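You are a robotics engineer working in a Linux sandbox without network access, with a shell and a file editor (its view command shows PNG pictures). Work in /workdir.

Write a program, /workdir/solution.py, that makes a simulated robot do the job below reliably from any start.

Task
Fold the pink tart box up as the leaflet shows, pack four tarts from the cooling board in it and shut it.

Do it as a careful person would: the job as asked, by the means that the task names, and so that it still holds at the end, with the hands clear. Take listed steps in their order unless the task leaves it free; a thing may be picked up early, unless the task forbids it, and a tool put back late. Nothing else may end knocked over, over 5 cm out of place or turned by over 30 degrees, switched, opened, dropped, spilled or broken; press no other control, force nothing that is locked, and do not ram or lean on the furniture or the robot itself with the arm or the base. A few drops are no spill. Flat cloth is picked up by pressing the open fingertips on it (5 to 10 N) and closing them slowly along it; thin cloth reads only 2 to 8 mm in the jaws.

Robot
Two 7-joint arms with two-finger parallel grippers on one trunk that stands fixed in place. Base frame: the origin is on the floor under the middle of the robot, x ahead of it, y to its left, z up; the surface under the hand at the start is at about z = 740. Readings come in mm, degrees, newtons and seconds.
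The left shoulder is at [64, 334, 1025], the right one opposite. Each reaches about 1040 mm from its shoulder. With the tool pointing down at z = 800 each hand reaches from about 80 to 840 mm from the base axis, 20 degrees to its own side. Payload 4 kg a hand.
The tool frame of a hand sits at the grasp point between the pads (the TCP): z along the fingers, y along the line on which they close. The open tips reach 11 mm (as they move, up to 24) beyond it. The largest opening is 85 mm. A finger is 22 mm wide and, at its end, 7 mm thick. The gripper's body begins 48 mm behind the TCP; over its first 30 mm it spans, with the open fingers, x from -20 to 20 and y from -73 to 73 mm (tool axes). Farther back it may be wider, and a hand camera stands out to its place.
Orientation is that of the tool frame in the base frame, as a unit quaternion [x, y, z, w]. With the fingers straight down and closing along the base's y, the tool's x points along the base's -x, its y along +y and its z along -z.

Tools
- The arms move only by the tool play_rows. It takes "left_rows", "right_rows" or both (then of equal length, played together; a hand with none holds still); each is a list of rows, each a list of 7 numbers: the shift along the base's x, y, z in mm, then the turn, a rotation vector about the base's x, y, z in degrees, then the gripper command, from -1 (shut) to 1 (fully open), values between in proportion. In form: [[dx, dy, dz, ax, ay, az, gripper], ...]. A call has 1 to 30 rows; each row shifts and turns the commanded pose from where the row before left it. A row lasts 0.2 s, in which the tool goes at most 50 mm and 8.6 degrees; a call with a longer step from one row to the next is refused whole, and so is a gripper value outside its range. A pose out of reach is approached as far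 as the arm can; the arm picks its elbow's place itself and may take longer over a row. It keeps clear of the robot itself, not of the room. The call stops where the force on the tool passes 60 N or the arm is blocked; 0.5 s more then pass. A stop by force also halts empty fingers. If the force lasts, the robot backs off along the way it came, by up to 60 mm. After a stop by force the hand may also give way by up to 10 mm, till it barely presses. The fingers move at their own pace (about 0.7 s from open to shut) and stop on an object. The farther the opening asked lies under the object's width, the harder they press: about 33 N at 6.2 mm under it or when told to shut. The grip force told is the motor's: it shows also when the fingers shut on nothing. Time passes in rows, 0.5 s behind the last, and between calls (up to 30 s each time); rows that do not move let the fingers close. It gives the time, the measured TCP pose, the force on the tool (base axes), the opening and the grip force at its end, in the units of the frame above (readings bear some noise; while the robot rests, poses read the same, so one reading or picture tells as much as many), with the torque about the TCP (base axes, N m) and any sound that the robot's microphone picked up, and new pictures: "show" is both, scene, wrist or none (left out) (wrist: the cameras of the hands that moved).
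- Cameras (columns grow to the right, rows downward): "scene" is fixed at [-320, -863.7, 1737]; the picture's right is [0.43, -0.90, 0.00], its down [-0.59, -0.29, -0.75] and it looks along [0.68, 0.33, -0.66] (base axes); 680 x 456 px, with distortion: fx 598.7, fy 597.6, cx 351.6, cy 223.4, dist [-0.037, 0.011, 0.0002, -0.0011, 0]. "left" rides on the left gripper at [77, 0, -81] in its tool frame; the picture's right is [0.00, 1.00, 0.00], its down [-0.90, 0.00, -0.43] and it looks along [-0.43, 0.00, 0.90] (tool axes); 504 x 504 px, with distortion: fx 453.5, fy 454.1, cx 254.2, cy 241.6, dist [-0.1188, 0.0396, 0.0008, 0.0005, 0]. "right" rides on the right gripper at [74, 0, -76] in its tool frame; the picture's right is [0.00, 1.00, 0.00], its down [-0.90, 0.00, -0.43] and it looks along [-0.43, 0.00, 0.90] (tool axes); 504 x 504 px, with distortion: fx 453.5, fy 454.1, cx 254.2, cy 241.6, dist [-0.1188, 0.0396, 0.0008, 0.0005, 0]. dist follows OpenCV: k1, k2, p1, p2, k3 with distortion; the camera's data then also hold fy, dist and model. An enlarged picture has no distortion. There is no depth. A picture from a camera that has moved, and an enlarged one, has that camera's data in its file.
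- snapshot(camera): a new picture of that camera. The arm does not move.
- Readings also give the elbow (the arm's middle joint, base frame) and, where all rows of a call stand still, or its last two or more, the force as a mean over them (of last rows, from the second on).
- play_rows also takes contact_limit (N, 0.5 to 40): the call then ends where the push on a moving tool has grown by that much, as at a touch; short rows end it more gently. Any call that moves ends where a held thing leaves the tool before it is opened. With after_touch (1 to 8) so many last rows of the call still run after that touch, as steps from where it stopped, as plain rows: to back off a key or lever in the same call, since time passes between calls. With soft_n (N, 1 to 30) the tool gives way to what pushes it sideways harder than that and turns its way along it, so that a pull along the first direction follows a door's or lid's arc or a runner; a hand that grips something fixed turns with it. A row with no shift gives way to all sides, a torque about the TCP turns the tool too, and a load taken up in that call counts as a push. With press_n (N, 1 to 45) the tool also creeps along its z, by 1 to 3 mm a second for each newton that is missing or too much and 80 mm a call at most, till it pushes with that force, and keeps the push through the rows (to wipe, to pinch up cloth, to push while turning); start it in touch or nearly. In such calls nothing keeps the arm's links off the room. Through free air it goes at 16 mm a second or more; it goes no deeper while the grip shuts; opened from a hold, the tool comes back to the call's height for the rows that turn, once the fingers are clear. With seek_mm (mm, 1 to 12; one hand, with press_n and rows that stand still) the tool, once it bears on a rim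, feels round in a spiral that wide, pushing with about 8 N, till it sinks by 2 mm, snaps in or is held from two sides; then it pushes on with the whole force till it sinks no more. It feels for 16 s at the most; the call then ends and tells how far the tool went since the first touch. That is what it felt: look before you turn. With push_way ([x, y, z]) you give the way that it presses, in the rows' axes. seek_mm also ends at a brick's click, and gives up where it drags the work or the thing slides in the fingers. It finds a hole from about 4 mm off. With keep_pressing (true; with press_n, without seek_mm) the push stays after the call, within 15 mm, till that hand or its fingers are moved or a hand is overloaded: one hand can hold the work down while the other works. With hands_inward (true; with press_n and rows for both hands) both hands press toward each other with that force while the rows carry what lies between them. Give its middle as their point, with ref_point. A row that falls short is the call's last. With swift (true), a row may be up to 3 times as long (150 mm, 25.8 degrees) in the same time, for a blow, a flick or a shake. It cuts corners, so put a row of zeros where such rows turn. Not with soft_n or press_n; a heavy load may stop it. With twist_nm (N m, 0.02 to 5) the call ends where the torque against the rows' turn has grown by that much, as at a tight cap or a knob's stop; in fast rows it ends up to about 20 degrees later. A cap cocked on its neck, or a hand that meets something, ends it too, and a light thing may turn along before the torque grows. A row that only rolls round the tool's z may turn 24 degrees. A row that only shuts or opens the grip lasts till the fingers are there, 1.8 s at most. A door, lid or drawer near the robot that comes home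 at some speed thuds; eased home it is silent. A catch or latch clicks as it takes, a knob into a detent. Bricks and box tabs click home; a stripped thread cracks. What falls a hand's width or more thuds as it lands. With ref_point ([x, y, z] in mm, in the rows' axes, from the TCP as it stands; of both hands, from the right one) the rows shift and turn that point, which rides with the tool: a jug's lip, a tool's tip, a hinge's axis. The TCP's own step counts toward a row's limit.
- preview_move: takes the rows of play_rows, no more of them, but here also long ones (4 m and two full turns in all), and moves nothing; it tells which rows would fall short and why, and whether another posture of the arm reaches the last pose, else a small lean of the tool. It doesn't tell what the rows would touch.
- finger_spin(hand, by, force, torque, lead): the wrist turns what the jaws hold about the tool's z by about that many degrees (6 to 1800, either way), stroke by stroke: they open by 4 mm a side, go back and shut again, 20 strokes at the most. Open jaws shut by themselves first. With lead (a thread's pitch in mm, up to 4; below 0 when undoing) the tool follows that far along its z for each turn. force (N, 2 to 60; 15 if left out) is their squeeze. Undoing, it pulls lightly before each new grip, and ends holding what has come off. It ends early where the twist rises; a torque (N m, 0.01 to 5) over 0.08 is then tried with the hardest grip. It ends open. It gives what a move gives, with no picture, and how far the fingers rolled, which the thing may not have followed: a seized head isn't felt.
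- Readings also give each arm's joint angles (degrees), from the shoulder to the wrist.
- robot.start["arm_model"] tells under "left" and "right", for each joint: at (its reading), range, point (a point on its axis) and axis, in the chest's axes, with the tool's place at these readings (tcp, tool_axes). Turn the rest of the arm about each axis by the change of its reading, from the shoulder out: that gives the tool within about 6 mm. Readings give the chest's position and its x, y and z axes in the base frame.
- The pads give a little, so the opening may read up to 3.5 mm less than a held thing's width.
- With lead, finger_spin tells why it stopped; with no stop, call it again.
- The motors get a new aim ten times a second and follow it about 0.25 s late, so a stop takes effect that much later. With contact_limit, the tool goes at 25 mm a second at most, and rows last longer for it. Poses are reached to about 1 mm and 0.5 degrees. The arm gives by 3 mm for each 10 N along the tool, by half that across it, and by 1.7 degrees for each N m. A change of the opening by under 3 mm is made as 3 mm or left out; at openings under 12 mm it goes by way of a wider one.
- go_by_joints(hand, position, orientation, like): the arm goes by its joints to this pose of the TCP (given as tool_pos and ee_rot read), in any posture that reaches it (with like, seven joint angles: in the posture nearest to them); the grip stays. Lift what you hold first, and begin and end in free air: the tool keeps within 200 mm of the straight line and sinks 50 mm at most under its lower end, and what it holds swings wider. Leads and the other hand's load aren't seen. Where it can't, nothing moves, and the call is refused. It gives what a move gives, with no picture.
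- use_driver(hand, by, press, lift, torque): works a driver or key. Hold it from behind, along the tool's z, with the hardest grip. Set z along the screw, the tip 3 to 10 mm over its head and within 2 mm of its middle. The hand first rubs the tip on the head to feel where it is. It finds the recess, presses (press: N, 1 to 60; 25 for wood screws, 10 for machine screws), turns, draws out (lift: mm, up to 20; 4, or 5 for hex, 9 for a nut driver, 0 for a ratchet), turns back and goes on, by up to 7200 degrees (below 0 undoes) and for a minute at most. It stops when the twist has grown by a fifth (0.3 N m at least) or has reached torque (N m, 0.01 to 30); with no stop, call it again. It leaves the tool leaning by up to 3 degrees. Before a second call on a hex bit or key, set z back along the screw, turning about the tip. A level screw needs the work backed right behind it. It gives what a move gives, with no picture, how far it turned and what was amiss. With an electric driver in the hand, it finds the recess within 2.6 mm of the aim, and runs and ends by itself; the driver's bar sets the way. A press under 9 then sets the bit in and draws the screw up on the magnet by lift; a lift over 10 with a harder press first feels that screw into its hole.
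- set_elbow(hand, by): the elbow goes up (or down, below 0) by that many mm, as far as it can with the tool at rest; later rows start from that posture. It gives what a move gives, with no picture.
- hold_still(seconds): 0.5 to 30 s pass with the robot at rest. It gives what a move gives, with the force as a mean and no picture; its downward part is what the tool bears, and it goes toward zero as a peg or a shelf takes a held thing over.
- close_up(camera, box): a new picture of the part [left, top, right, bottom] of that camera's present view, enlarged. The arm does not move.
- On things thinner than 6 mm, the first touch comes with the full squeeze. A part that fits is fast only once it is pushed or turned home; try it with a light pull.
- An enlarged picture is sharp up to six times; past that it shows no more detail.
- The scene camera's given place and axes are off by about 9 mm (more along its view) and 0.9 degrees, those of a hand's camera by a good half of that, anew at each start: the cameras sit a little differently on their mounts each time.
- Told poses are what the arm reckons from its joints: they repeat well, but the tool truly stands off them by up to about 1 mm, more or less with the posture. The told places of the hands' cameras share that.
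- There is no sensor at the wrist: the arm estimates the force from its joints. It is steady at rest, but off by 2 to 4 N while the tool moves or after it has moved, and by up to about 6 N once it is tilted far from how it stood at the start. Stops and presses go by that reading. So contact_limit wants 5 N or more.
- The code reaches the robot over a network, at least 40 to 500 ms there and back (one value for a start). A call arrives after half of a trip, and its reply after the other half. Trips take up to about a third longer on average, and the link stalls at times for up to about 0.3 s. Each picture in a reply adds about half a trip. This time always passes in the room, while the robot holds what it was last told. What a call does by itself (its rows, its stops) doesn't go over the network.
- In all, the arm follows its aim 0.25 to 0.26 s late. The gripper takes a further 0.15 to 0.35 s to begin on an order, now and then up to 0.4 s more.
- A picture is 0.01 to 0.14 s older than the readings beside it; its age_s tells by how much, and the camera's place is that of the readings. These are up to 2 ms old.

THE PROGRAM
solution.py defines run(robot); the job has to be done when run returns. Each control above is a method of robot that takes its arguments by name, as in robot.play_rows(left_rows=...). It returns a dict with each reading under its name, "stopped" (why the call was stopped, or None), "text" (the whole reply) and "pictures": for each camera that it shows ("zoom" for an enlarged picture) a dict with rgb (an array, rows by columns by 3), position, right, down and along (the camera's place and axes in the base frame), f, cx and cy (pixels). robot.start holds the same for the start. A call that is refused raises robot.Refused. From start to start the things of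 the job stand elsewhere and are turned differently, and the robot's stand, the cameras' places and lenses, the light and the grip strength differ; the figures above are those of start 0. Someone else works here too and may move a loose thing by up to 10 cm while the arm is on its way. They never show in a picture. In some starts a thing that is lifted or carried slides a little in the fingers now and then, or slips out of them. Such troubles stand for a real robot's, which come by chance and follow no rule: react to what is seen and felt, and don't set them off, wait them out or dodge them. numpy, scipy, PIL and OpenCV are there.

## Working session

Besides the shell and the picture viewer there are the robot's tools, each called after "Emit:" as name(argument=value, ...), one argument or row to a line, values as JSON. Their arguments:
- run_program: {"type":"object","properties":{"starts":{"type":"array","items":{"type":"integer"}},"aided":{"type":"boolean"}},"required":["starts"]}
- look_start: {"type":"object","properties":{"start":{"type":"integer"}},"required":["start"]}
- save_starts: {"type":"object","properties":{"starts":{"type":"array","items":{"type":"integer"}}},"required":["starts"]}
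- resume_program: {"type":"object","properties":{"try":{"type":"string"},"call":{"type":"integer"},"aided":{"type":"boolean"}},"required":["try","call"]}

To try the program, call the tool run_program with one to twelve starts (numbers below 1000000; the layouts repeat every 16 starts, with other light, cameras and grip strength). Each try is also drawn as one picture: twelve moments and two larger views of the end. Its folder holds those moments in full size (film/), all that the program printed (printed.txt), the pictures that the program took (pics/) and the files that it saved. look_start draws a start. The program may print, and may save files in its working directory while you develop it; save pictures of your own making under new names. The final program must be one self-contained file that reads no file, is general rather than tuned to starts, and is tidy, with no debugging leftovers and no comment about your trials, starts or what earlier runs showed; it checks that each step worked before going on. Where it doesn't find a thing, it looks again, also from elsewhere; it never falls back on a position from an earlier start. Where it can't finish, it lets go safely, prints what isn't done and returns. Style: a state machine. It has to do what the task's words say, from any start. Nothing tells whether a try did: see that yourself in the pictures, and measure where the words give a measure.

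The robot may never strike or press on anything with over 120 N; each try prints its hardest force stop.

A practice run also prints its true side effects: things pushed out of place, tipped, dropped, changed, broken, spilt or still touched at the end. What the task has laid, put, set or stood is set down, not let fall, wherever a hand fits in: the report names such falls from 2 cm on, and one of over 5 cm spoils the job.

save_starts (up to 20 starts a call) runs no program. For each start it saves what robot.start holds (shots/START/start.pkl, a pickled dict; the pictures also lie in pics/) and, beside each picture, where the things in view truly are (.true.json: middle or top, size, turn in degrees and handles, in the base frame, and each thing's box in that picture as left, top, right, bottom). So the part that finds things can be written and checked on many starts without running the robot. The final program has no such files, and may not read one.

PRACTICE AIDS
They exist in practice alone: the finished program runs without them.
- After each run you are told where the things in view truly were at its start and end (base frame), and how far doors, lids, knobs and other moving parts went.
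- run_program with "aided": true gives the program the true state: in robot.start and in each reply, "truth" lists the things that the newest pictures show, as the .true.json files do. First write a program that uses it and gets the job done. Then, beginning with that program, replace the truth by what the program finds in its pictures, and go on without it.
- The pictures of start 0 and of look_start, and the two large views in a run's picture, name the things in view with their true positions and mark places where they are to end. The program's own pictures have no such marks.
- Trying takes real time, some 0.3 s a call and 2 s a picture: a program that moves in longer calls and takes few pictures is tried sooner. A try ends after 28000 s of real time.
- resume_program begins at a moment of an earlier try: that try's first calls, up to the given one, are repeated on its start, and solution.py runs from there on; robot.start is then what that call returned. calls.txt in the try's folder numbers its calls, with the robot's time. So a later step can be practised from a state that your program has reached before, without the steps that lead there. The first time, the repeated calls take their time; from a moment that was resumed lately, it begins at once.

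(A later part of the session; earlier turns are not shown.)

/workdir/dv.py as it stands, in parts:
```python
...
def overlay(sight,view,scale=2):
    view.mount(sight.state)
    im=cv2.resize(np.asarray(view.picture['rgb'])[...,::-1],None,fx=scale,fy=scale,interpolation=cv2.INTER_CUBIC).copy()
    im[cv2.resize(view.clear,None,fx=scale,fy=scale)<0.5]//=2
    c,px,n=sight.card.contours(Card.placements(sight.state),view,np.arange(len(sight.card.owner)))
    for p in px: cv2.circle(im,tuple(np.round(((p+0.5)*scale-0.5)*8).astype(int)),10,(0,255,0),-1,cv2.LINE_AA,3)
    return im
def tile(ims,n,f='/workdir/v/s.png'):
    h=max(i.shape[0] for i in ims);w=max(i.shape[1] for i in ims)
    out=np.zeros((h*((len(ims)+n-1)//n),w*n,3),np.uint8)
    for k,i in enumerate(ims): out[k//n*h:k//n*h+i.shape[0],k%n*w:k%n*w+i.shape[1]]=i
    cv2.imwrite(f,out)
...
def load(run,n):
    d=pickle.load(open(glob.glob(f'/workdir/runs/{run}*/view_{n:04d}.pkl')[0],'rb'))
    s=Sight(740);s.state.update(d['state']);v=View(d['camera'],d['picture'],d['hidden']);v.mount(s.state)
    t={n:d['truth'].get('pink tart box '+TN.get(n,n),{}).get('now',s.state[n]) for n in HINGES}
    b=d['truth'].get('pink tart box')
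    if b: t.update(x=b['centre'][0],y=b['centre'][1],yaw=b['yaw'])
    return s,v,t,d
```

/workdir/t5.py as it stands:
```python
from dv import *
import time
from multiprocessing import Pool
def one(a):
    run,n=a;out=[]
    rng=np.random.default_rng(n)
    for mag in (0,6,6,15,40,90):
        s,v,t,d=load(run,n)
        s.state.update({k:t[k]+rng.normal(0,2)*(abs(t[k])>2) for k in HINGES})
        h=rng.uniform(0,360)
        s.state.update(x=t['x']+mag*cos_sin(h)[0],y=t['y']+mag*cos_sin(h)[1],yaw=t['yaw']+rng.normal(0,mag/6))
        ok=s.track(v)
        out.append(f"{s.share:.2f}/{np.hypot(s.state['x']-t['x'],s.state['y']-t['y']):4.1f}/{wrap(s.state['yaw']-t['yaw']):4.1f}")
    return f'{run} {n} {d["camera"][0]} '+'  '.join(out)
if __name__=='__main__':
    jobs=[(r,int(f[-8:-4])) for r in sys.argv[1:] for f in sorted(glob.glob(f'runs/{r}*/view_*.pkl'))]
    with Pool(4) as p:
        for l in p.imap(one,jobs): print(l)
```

View /workdir/runs/047_start4/film.png

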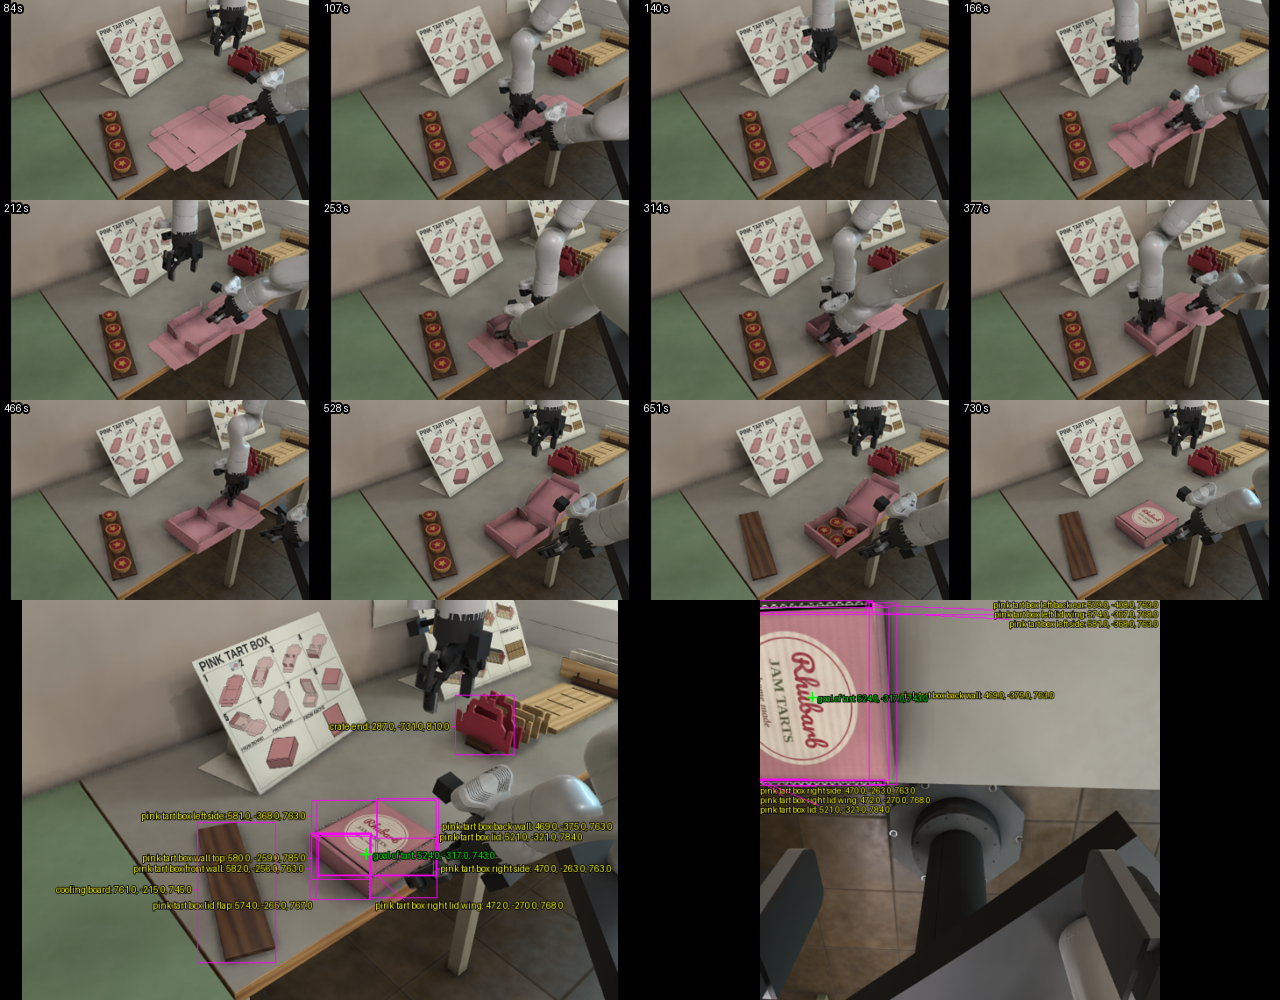

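```bash
cd /workdir; cat > lg.py <<'E'
import sys,glob,re
run=sys.argv[1];a=int(sys.argv[2]) if len(sys.argv)>2 else 0;b=int(sys.argv[3]) if len(sys.argv)>3 else 9999
full=len(sys.argv)>4
last={};n=0
for l in open(glob.glob(f'/workdir/runs/{run}*/log.txt')[0]):
    l=l.rstrip().replace(', ',',')
    m=re.match(r'(?:== c)?(\d+) ',l)
    if m: n=int(m.group(1))
    if '| ' in l and 'track' not in l:
        h,t=l.split('| ',1) if l.count('| ') else (l,'')
        toks=t.split(' ');out=[]
        for k in toks:
            m2=re.fullmatch(r'([A-Z]{2,3})(-?\d+)',k)
            if m2:
                if last.get(m2.group(1))!=m2.group(2): out.append(k)
                last[m2.group(1)]=m2.group(2)
            else: out.append(k)
        l=h+'|'+' '.join(out)
    l=re.sub(r'^(\d+) t\d+ ([^ <]+)(<[^ <]+)?(<[^ ]+)?',lambda m:m.group(1)+' '+m.group(2)+(m.group(3) or '').split(':')[0],l)
    l=re.sub(r' j7=-?\d+','',l) if not full else l
    if a<=n<=b and (full or not('snap' in l or ('travel' in l and 'STOP' not in l and '!' not in l))): print(l[:190])
E
python lg.py 047 166 310
```

```text
167 press_down:1030<hold R2 tip[-20.1,-24.9,4.8] F[-2.2,-0.7,0.9] w0.0 |box[-0.2,1.5] -0.1
168 press_down:1034<hold R6 tip[-20.3,-25.7,2.3] F[1.7,6.0,29.4] w0.0 |box[-0.2,1.5] -0.1
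169 press_down:1036<hold R3 tip[-20.2,-25.8,2.3] F[0.7,2.8,28.0] w0.0 |box[-0.9,0.8] -0.1
   track True 0.94 0.3s err[-1.2,-0.0,0.8] -0.2  | est
173 raise_wall:1161<fold_back_wall L3 tip[107.7,108.7,-27.1] F[-1.6,-1.2,-2.6] w0.0 |box[-1.2,-0.0] -0.2
174 raise_wall:1162<fold_back_wall L1 tip[67.8,108.2,-27.4] F[-2.7,-1.3,-2.9] w0.0 |box[-1.2,-0.0] -0.2
175 raise_wall:1164<fold_back_wall L14 tip[69.0,98.2,31.1] F[4.5,3.3,-9.3] w0.0 |box[-5.4,-2.9] 1.8 BW72 RW-3
176 wait:624<raise_wall L0 tip[65.2,92.9,34.7] F[2.5,1.7,-7.6] w0.0 R0 tip[-25.6,-28.9,2.6] F[-6.4,0.2,28.3] w0.0 |box[-6.8,-1.5] 2.8 BW87
177 raise_wall:1166<fold_back_wall L7 tip[119.3,125.5,80.4] F[-1.8,-0.8,-1.4] w0.0 |box[-6.8,-1.5] 2.8
   track True 0.78 3.4s err[-0.3,1.0,0.8] 0.1 BW18/31 | est BW18
== c179 t368 fold_lid err[-0.3,1.0,0.8] 0.1 BW18/31 edge 43,52 |
181 fold_lid:1355 L2 tip[-3.2,105.0,94.1] F[0.6,-2.2,-2.4] w0.0 |box[-0.3,1.0] 0.1
182 fold_lid:1356 L9 tip[-3.8,169.2,22.0] F[-0.3,-1.5,-1.8] w0.0 |box[-0.3,1.0] 0.1 BW18 LID-21
183 press_down:1030<fold_lid L1 tip[-3.6,170.8,14.6] F[0.8,-0.6,2.0] w0.0 |box[-0.3,1.0] 0.1 BW8 LID-10
184 press_down:1034<fold_lid L6 tip[-4.8,171.6,10.0] F[13.6,-5.9,29.8] w0.0 |box[-0.3,1.0] 0.1
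185 press_down:1036<fold_lid L3 tip[-4.8,171.6,10.1] F[6.4,-2.8,30.1] w0.0 |box[-0.3,1.0] 0.1
186 rise:721<fold_lid R5 tip[-13.4,-20.1,159.0] F[-3.3,-1.2,1.1] w0.0 |box[-0.3,1.0] 0.1
   track True 0.93 0.2s err[-0.4,-0.3,0.8] 0.4  | est
190 probe:1000<lift_by_edge R4 tip[-126.7,200.2,9.4] F[-2.9,1.2,-0.3] w0.0 |box[-0.4,-0.3] 0.4
191 probe:1002<lift_by_edge R3 tip[-126.1,200.1,0.0] F[0.3,-0.1,5.9] w0.0 |box[-0.4,-0.3] 0.4
192 lift_by_edge:1113<fold R6 tip[-118.3,200.2,1.1] F[-12.4,-0.7,-0.8] w0.0 |box[-0.4,-0.3] 0.4 LW2
193 lift_by_edge:1115<fold R9 tip[-108.3,200.2,26.0] F[-13.4,-0.3,1.3] w0.0 |box[-0.4,-0.3] 0.4 LW44
194 lift_by_edge:1116<fold R1 tip[-125.7,200.7,25.9] F[-1.8,-1.2,-0.4] w0.0 |box[-0.4,-0.3] 0.4 LW17
195 lift_by_edge:1120<fold R2 tip[-126.3,238.6,7.0] F[-3.6,-0.9,-0.1] w0.0 |box[-0.4,-0.3] 0.4
196 lift_by_edge:1121<fold R8 tip[-95.3,238.3,24.5] F[-8.7,-0.5,3.8] w0.0 |box[-0.4,-0.3] 0.4 LW72
197 overfold:1052<lift_by_edge R12 tip[-57.5,238.5,13.7] F[-3.6,1.4,3.8] w0.0 |box[-0.4,-0.3] 0.4 LW158
198 overfold:1055<lift_by_edge R3 tip[-55.7,238.0,10.3] F[-4.7,2.3,3.2] w0.0 |box[-0.4,-0.3] 0.4 LW165
199 overfold:1055<lift_by_edge R3 tip[-55.2,237.7,11.5] F[-3.8,0.8,3.6] w0.0 |box[-0.4,-0.3] 0.4 LW163
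200 overfold:1055<lift_by_edge R3 tip[-55.3,237.8,11.8] F[-4.7,1.1,3.6] w0.0 |box[-0.4,-0.3] 0.4
201 overfold:1055<lift_by_edge R3 tip[-55.1,237.8,11.9] F[-4.6,0.9,3.1] w0.0 |box[-0.4,-0.3] 0.4
202 wait:624<overfold L0 tip[-6.2,170.6,10.1] F[7.1,-2.8,31.3] w0.0 R0 tip[-55.2,237.7,11.9] F[-4.4,1.0,3.1] w0.0 |box[-0.4,-0.3] 0.4
203 overfold:1058<lift_by_edge R6 tip[-108.4,238.3,80.3] F[-1.8,-0.6,-0.1] w0.0 |box[-0.4,-0.3] 0.4 LW96
204 rise:721<lift_by_edge R3 tip[-108.0,238.3,166.3] F[-1.8,-1.0,3.5] w0.0 |box[-0.4,-0.3] 0.4
   track True 0.89 0.4s err[-0.3,-0.5,0.8] 0.4  | est LW96
208 probe:1000<lift_by_edge R4 tip[-9.7,331.7,8.5] F[-3.1,-0.6,-0.7] w0.0 |box[-1.0,0.2] 0.4
209 probe:1002<lift_by_edge R3 tip[-10.1,331.9,0.1] F[-1.2,-1.1,9.1] w0.0 |box[-1.0,0.2] 0.4
210 lift_by_edge:1113<fold R6 tip[-10.5,323.0,0.0] F[-1.9,12.6,7.0] w0.0 |box[-1.0,0.2] 0.4
211 lift_by_edge:1115<fold R9 tip[-11.2,307.8,22.6] F[-4.0,5.1,3.6] w0.0 |box[-1.0,-1.2] 0.4 FL57
212 lift_by_edge:1116<fold R1 tip[-9.8,331.2,24.2] F[-1.8,-1.7,-0.2] w0.0 |box[-1.0,-1.2] 0.4 FL25
213 lift_by_edge:1120<fold R2 tip[-20.3,331.6,5.6] F[-2.7,-0.2,-0.5] w0.0 |box[-1.0,-1.2] 0.4
214 lift_by_edge:1121<fold R8 tip[-20.4,298.2,21.5] F[-2.5,3.8,0.7] w0.0 |box[-1.0,-1.2] 0.4 FL75
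215 overfold:1052<lift_by_edge R6 tip[-19.9,277.2,26.9] F[-3.9,3.1,1.5] w0.0 |box[-1.0,-1.2] 0.4 FL115
216 overfold:1055<lift_by_edge R3 tip[-19.9,278.4,27.4] F[-2.5,2.5,0.5] w0.0 |box[-1.0,-1.2] 0.4 FL112
217 overfold:1055<lift_by_edge R3 tip[-19.9,278.4,27.4] F[-2.4,2.5,0.5] w0.0 |box[-1.0,-1.2] 0.4
218 overfold:1055<lift_by_edge R3 tip[-20.1,278.4,27.4] F[-2.5,2.5,0.6] w0.0 |box[-1.0,-1.2] 0.4
219 overfold:1055<lift_by_edge R3 tip[-20.1,278.4,27.4] F[-2.6,2.5,0.5] w0.0 |box[-1.0,-1.2] 0.4
220 wait:624<overfold L0 tip[-7.2,170.1,9.8] F[5.5,-1.5,30.8] w0.0 |box[-1.0,-1.2] 0.4
221 overfold:1058<lift_by_edge R6 tip[-19.5,340.2,65.8] F[-3.1,1.6,-0.8] w0.0 |box[-1.0,-1.2] 0.4 FL64
222 rise:721<lift_by_edge R4 tip[-19.6,339.8,165.2] F[-3.3,-0.1,-1.3] w0.0 |box[-1.0,-1.2] 0.4
   track True 0.90 0.5s err[0.2,-0.8,0.7] 0.3  | est FL66
225 rise:721<let_go L4 tip[1.3,167.5,81.3] F[-0.1,-0.2,-2.7] w0.0 |box[8.6,-3.9] 0.3 BW7 LID-9
== c226 t451 fold_right_wing err[8.6,-3.9,0.7] 0.3 BW0/7 LID0/-9 edge 45,52 |
228 press_down:1030<hold R2 tip[-20.4,215.1,5.5] F[-2.0,-0.2,0.4] w0.0 |box[8.6,-3.9] 0.3
229 press_down:1034<hold R6 tip[-20.8,214.8,2.5] F[-0.5,1.2,28.3] w0.0 |box[8.6,-3.9] 0.3
230 press_down:1036<hold R3 tip[-20.8,214.8,2.5] F[-0.5,1.2,28.2] w0.0 |box[8.6,-3.9] 0.3
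   track True 0.75 0.2s err[0.3,-0.1,0.7] 0.3 BW0/7 FL67/64 LBE88/92 RBE89/93 | est
234 lift_from_below:1086<fold L2 tip[133.4,196.1,-21.2] F[-0.3,-2.2,-2.1] w0.0 |box[0.3,-0.1] 0.3
235 lift_from_below:1086<fold L1 tip[103.4,194.5,-21.2] F[-0.6,-1.4,-2.3] w0.0 |box[0.3,-0.1] 0.3
236 overfold:1052<lift_from_below L23 tip[36.7,196.7,24.8] F[2.7,-0.9,-0.1] w0.0 |box[0.3,-0.1] 0.3 RW154
237 overfold:1055<lift_from_below L3 tip[34.8,196.7,21.7] F[2.1,-1.6,-0.1] w0.0 |box[0.3,-0.1] 0.3 RW161
238 overfold:1055<lift_from_below L3 tip[34.6,196.7,21.5] F[1.9,-1.3,-0.2] w0.0 |box[0.3,-0.1] 0.3
239 overfold:1055<lift_from_below L3 tip[34.6,196.7,21.5] F[1.6,-1.2,-0.2] w0.0 |box[0.3,-0.1] 0.3
240 overfold:1055<lift_from_below L3 tip[34.6,196.7,21.5] F[1.6,-1.4,-0.2] w0.0 |box[0.3,-0.1] 0.3 RW162
241 wait:624<overfold R0 tip[-29.5,218.5,2.5] F[-0.9,1.1,28.0] w0.0 |box[0.3,-0.1] 0.3 RBE92
242 overfold:1058<lift_from_below L6 tip[104.9,195.2,72.3] F[-2.1,-2.0,-2.4] w0.0 |box[0.3,-0.1] 0.3 RW96
243 rise:721<lift_from_below L2 tip[103.9,195.4,94.6] F[-2.6,-2.0,-0.9] w0.0 |box[0.3,-0.1] 0.3
   track True 0.77 0.7s err[0.3,-0.6,0.7] 0.3 BW0/7 FL67/64 LBE88/92 RBE88/92 | est RW96
246 rise:721<fold_right_wing R4 tip[-28.0,218.9,95.4] F[-4.1,-0.6,-0.8] w0.0 |box[-0.4,-1.3] 0.3
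== c246 t488 raise_lid err[-0.4,-1.3,0.7] 0.3 BW0/7 LID0/-9 FL67/64 LBE88/92 RBE88/92 edge 37,44 |
248 press_down:1030<hold R2 tip[-20.3,-24.7,6.0] F[-0.9,-0.5,0.1] w0.0 |box[-0.4,-1.3] 0.3
249 press_down:1034<hold R6 tip[-20.4,-25.4,2.5] F[2.6,5.8,28.6] w0.0 |box[-0.4,-1.3] 0.3
250 press_down:1036<hold R3 tip[-20.4,-25.6,2.6] F[-0.3,2.8,26.9] w0.0 |box[0.2,-2.0] 0.3
   track True 0.88 0.7s err[-0.1,0.1,0.7] 0.2 BW1/7 LID0/-9 FL67/64 | est BW1
254 raise_wall:1161<raise_lid L3 tip[107.7,107.8,-27.5] F[-0.5,-1.5,-3.0] w0.0 |box[-0.1,0.1] 0.2
255 raise_wall:1162<raise_lid L1 tip[67.1,108.3,-26.9] F[-1.3,-0.8,-1.8] w0.0 |box[-0.1,0.1] 0.2
256 raise_wall:1164<raise_lid L14 tip[63.1,94.5,36.5] F[-0.1,5.0,-5.3] w0.0 |box[-0.8,-0.6] 0.2 BW91 RBE93
257 wait:624<raise_wall L0 tip[63.1,93.7,37.6] F[0.9,3.3,-4.8] w0.0 R0 tip[-21.4,-24.7,2.5] F[-0.1,0.1,26.2] w0.0 |box[-0.1,-1.3] -0.8
258 raise_wall:1166<raise_lid L7 tip[118.3,124.6,80.1] F[-0.9,-0.7,-2.7] w0.0 |box[-0.1,-1.3] -0.8
   track True 0.86 1.5s err[0.0,0.9,0.7] -0.6 BW30/39 LID0/-9 FL67/64 | est BW30
262 rise:721<let_go R4 tip[-19.4,-18.3,90.6] F[-2.0,-0.4,-0.7] w0.0 |box[-0.7,1.6] 0.4
== c262 t524 check_box err[-0.7,1.6,0.7] 0.4 BW30/39 LID0/-9 FL67/64 edge 36,43 |
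   track True 0.92 0.3s err[-1.4,1.1,0.7] 0.6 BW32/39 LID0/-9 FL67/64 | est
== c264 t525 find_tart err[-1.4,1.1,0.7] 0.6 BW32/39 LID0/-9 FL67/64 edge 36,42 |
== c268 t532 pick_tart err[-1.4,1.1,0.7] 0.6 BW32/39 LID0/-12 FL67/64 edge 36,42 |
274 pick_tart:1439 R2 tip[-117.1,-249.8,50.2] F[-2.1,-0.2,1.5] w70.1 |box[-1.4,1.1] 0.6
275 pick_tart:1440 R2 tip[-116.3,-249.1,19.2] F[-3.5,-0.6,0.1] w70.1 |box[-1.4,1.1] 0.6
276 pick_tart:1443 R3 tip[-117.0,-249.8,15.1] F[-3.8,-1.0,0.2] w47.7 |box[-1.4,1.1] 0.6
277 carry:1197<pick_tart R4 tip[-116.8,-249.9,38.8] F[-2.6,-0.9,-0.1] w47.7 |box[-1.4,1.1] 0.6
== c278 t544 place_tart err[-1.4,1.1,0.7] 0.6 BW32/39 LID0/-12 FL67/64 edge 36,42 |
279 carry:1197<place_tart R9 tip[-26.3,-118.1,38.9] F[-2.4,-1.1,-0.1] w47.7 |box[-1.4,1.1] 0.6
281 carry:1197<place_tart R9 tip[32.7,-32.5,57.3] F[-3.4,-1.0,-1.7] w47.7 |box[-1.4,1.1] 0.6
283 carry:1197<place_tart R3 tip[33.4,-32.5,32.5] F[-2.1,-0.2,0.0] w47.7 |box[-1.4,1.1] 0.6
284 carry:1197<place_tart R5 tip[32.5,-33.1,8.6] F[-2.8,-0.4,0.6] w47.7 |box[-1.4,1.1] 0.6
285 place_tart:1466 R3 tip[32.5,-33.0,10.6] F[-2.8,-0.4,0.9] w57.9 |box[-1.4,1.1] 0.6
286 rise:721<place_tart R4 tip[32.9,-32.8,111.7] F[-2.4,-0.7,-0.6] w57.9 |box[-1.4,1.1] 0.6
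== c286 t556 check_box err[-1.4,1.1,0.7] 0.6 BW32/39 LID0/-12 FL67/64 edge 36,42 |
   track True 0.92 0.4s err[-1.4,0.7,0.7] 0.5 BW33/39 LID0/-12 FL67/64 | est
== c288 t560 find_tart err[-1.4,0.7,0.7] 0.5 BW33/39 LID0/-12 FL67/64 edge 36,42 |
== c290 t563 pick_tart err[-1.4,0.7,0.7] 0.5 BW33/39 LID0/-12 FL67/64 edge 36,42 |
296 pick_tart:1439 R2 tip[-195.0,-220.3,50.2] F[-3.2,0.2,1.2] w70.1 |box[-1.4,0.7] 0.5
297 pick_tart:1440 R2 tip[-194.9,-220.2,19.1] F[-2.6,-0.9,0.4] w70.1 |box[-1.4,0.7] 0.5
298 pick_tart:1443 R3 tip[-195.4,-220.7,15.2] F[-2.4,-0.8,1.9] w48.3 |box[-1.4,0.7] 0.5
299 carry:1197<pick_tart R4 tip[-195.5,-220.9,39.0] F[-2.9,1.7,0.9] w48.0 |box[-1.4,0.7] 0.5
== c300 t576 place_tart err[-1.4,0.7,0.7] 0.5 BW33/39 LID0/-12 FL67/64 edge 36,42 |
301 carry:1197<place_tart R9 tip[-119.2,-101.0,38.9] F[-4.0,-0.3,1.7] w48.0 |box[-1.4,0.7] 0.5
303 carry:1197<place_tart R10 tip[-33.5,33.0,57.3] F[-3.5,-1.5,-0.5] w48.0 |box[-1.4,0.7] 0.5
305 carry:1197<place_tart R3 tip[-33.1,33.7,32.9] F[-2.8,-2.3,-1.2] w48.0 |box[-1.4,0.7] 0.5
306 carry:1197<place_tart R5 tip[-33.2,33.8,9.0] F[-2.2,-0.9,1.4] w48.0 |box[-1.4,0.7] 0.5
307 place_tart:1466 R3 tip[-33.2,33.5,10.9] F[-2.1,-0.8,1.8] w57.6 |box[-1.4,0.7] 0.5
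308 rise:721<place_tart R4 tip[-33.5,33.3,110.5] F[-4.2,-1.2,-0.7] w57.6 |box[-1.4,0.7] 0.5
== c308 t588 check_box err[-1.4,0.7,0.7] 0.5 BW33/39 LID0/-12 FL67/64 edge 36,42 |
   track True 0.92 0.3s err[-1.1,0.7,0.7] 0.5 BW34/39 LID0/-12 FL67/64 | est
== c310 t590 find_tart err[-1.1,0.7,0.7] 0.5 BW34/39 LID0/-12 FL67/64 edge 36,43 |
```

```bash
cd /workdir; python lg.py 047 352 400; ls runs/047*/view_* | xargs -n1 basename | tr '\n' ' '; python - <<'E'
from dv import *
ims=[]
for n in (179,260,354,380):
    s,v,t,d=load('047',n)
    s.state.update(t)
    ims.append(overlay(s,v,1.0))
for n in (273,278,282):
    s,v,t,d=load('047',n)
    s.state.update(t)
    ims.append(overlay(s,v,1.0))
tile(ims,4)
E
```

```text
352 rise:721<place_tart R4 tip[31.9,30.8,110.6] F[-1.5,-0.6,-1.1] w58.2 |box[-1.5,0.7] 0.5
== c352 t646 check_box err[-1.5,0.7,0.7] 0.5 BW35/39 LID0/-12 FL67/64 edge 36,42 |
   track True 0.93 0.4s err[-1.2,0.5,0.7] 0.5 BW35/39 LID0/-12 FL67/64 | est
== c354 t648 shut_lid err[-1.2,0.5,0.7] 0.5 BW35/39 LID0/-12 FL67/64 edge 36,43 |
357 shut_lid:1479 L4 tip[37.4,-77.8,36.8] F[-1.7,-1.7,-1.6] w9.6 |box[-0.5,1.2] 0.5 FW90 IW99
359 shut_lid:1491 R3 tip[-34.1,280.1,56.5] F[-3.0,-2.8,-0.3] w0.0 |box[-0.5,1.2] -0.5
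360 shut_lid:1492 R14 tip[-33.9,91.5,176.8] F[-2.8,0.5,-0.6] w0.0 |box[-0.5,1.2] -0.5 LID4 RBE92
361 shut_lid:1493 R10 tip[-34.5,5.6,114.1] F[-4.4,0.1,1.0] w0.0 |box[-0.5,1.2] -0.5 LID48
362 shut_lid:1494 L5 tip[103.1,-77.6,83.9] F[-3.4,0.9,-1.9] w23.7 |box[-1.2,0.5] 0.5 BW91
363 shut_lid:1495 R3 tip[-34.0,-7.0,92.9] F[-3.1,0.2,1.6] w0.0 |box[-0.5,-0.2] 0.5 IW97 LID62
365 shut_lid:1500 L2 tip[32.2,-54.2,123.1] F[-0.8,-0.1,-1.3] w41.6 |box[-0.5,-0.2] 0.5
366 shut_lid:1501 L2 tip[26.6,-55.0,114.8] F[-2.1,-0.9,-0.6] w41.6 |box[-0.5,-0.2] 0.5
367 shut_lid:1504 R5 tip[-34.0,135.2,123.3] F[-2.3,-1.9,0.5] w0.0 |box[-0.5,-0.2] 0.5
369 shut_lid:1506 R2 tip[0.3,116.0,24.6] F[-2.7,0.4,-0.3] w85.1 |box[-0.5,-0.2] 0.5
370 shut_lid:1507 R3 tip[-0.2,95.5,24.8] F[-3.2,-1.6,-1.1] w85.1 |box[-0.5,-0.2] 0.5
371 shut_lid:1508 L7 tip[26.0,-38.4,98.6] F[-2.3,-2.9,0.9] w42.2 |box[-0.5,-0.2] 0.5 BW84 LID72 FL94 LBE89 RBE89
372 shut_lid:1509 L9 tip[26.7,-46.8,61.8] F[-1.7,-3.6,-1.3] w42.2 |box[-0.5,1.2] 0.5 BW86 LID85 FL103 RW95
373 shut_lid:1510 L7 tip[27.5,-43.3,70.1] F[-1.4,-0.3,-0.8] w41.9 |box[0.2,0.5] 0.5 LID86 FL90
374 shut_lid:1513 L4 tip[26.7,-44.3,63.8] F[-2.5,0.3,-0.7] w41.6 |box[0.2,0.5] 0.5 BW87 LID89 FL89
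375 shut_lid:1513 L4 tip[26.7,-44.7,55.4] F[-1.5,-0.5,-0.6] w41.6 |box[0.2,0.5] 0.5 LID93 FL86
376 wait:624<shut_lid |box[0.2,0.5] 0.5
377 rise:721<shut_lid L2 tip[27.2,-45.2,91.9] F[-2.8,-0.6,-2.1] w41.6 |box[0.2,0.5] 0.5
378 shut_lid:1516 R5 tip[0.6,119.7,195.1] F[-2.1,-0.0,-1.4] w85.1 |box[0.2,0.5] 0.5 LW95
== c378 t699 stow_box err[0.2,0.5,0.7] 0.5 LBE92/89 RBE93/89 edge 36,43 |
   track True 0.97 6.8s err[-0.0,-0.6,0.7] 0.1 LID96/93 LBE92/89 RBE93/89 | est BW88 LID96
383 stow_box:1535 L2 tip[96.8,-5.7,15.3] F[-1.0,-1.0,-2.4] w0.0 |box[-0.0,-0.6] 0.1
384 stow_box:1536 L12 tip[30.5,-6.0,15.8] F[-0.5,1.2,-0.7] w0.0 |box[-54.5,-0.9] -0.9
385 stow_box:1537 L3 tip[55.5,-5.1,85.9] F[-2.2,-1.0,-1.0] w0.0 |box[-54.5,-0.9] -0.9
   track True 0.96 7.6s err[-0.5,-1.5,0.7] -0.4 LBE92/89 RBE93/89 | est BW89 LID91
view_0137.pkl view_0145.pkl view_0164.pkl view_0171.pkl view_0179.pkl view_0188.pkl view_0206.pkl view_0224.pkl view_0232.pkl view_0245.pkl view_0252.pkl view_0260.pkl view_0264.pkl view_0266.pkl view_0268.pkl view_0271.pkl view_0273.pkl view_0278.pkl view_0280.pkl view_0282.pkl view_0288.pkl view_0290.pkl view_0293.pkl view_0295.pkl view_0300.pkl view_0302.pkl view_0304.pkl view_0310.pkl view_0312.pkl view_0315.pkl view_0317.pkl view_0322.pkl view_0324.pkl view_0326.pkl view_0332.pkl view_0334.pkl view_0337.pkl view_0339.pkl view_0344.pkl view_0346.pkl view_0348.pkl view_0354.pkl view_0381.pkl view_0387.pkl Traceback (most recent call last):
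  File "<stdin>", line 4, in <module>
  File "/workdir/dv.py", line 20, in load
    d=pickle.load(open(glob.glob(f'/workdir/runs/{run}*/view_{n:04d}.pkl')[0],'rb'))
                       ~~~~~~~~~~~~~~~~~~~~~~~~~~~~~~~~~~~~~~~~~~~~~~~~~~~^^^
IndexError: list index out of range
```

View /workdir/v/s.png

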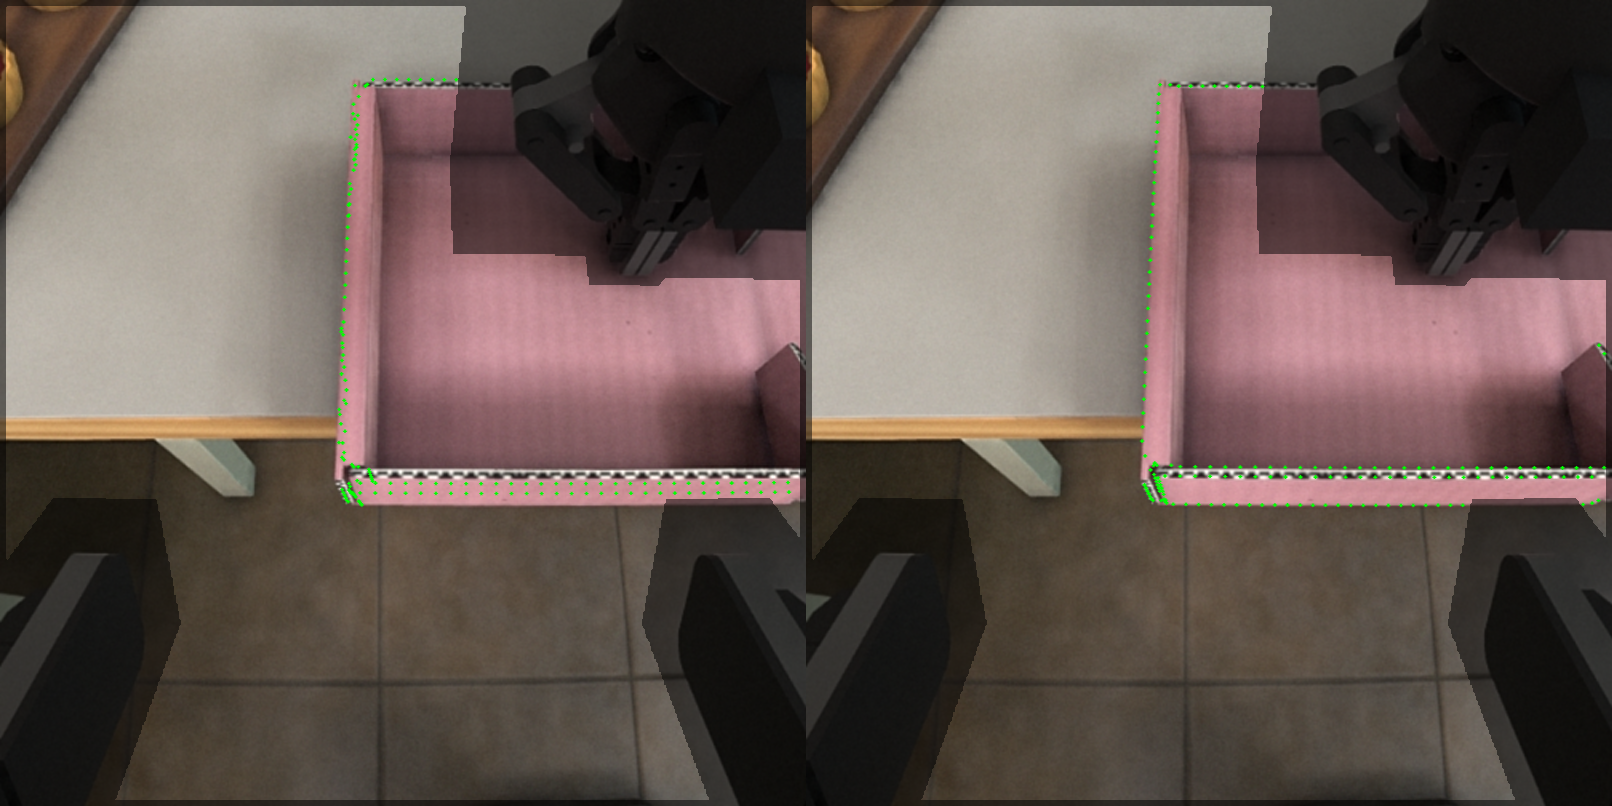

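```bash
cd /workdir; python - <<'E'
from dv import *
ims=[]
for n in (179,260,354,381):
    s,v,t,d=load('047',n)
    s.state.update(t);print(n,t['back wall'],t['lid'])
    ims.append(overlay(s,v,0.9))
for n in (273,278,326,348):
    s,v,t,d=load('047',n)
    s.state.update(t)
    ims.append(overlay(s,v,0.9))
tile(ims,4)
E
```

```text
179 31.4 -0.2
260 38.8 -9.2
354 38.8 -11.5
381 87.1 93.1
```

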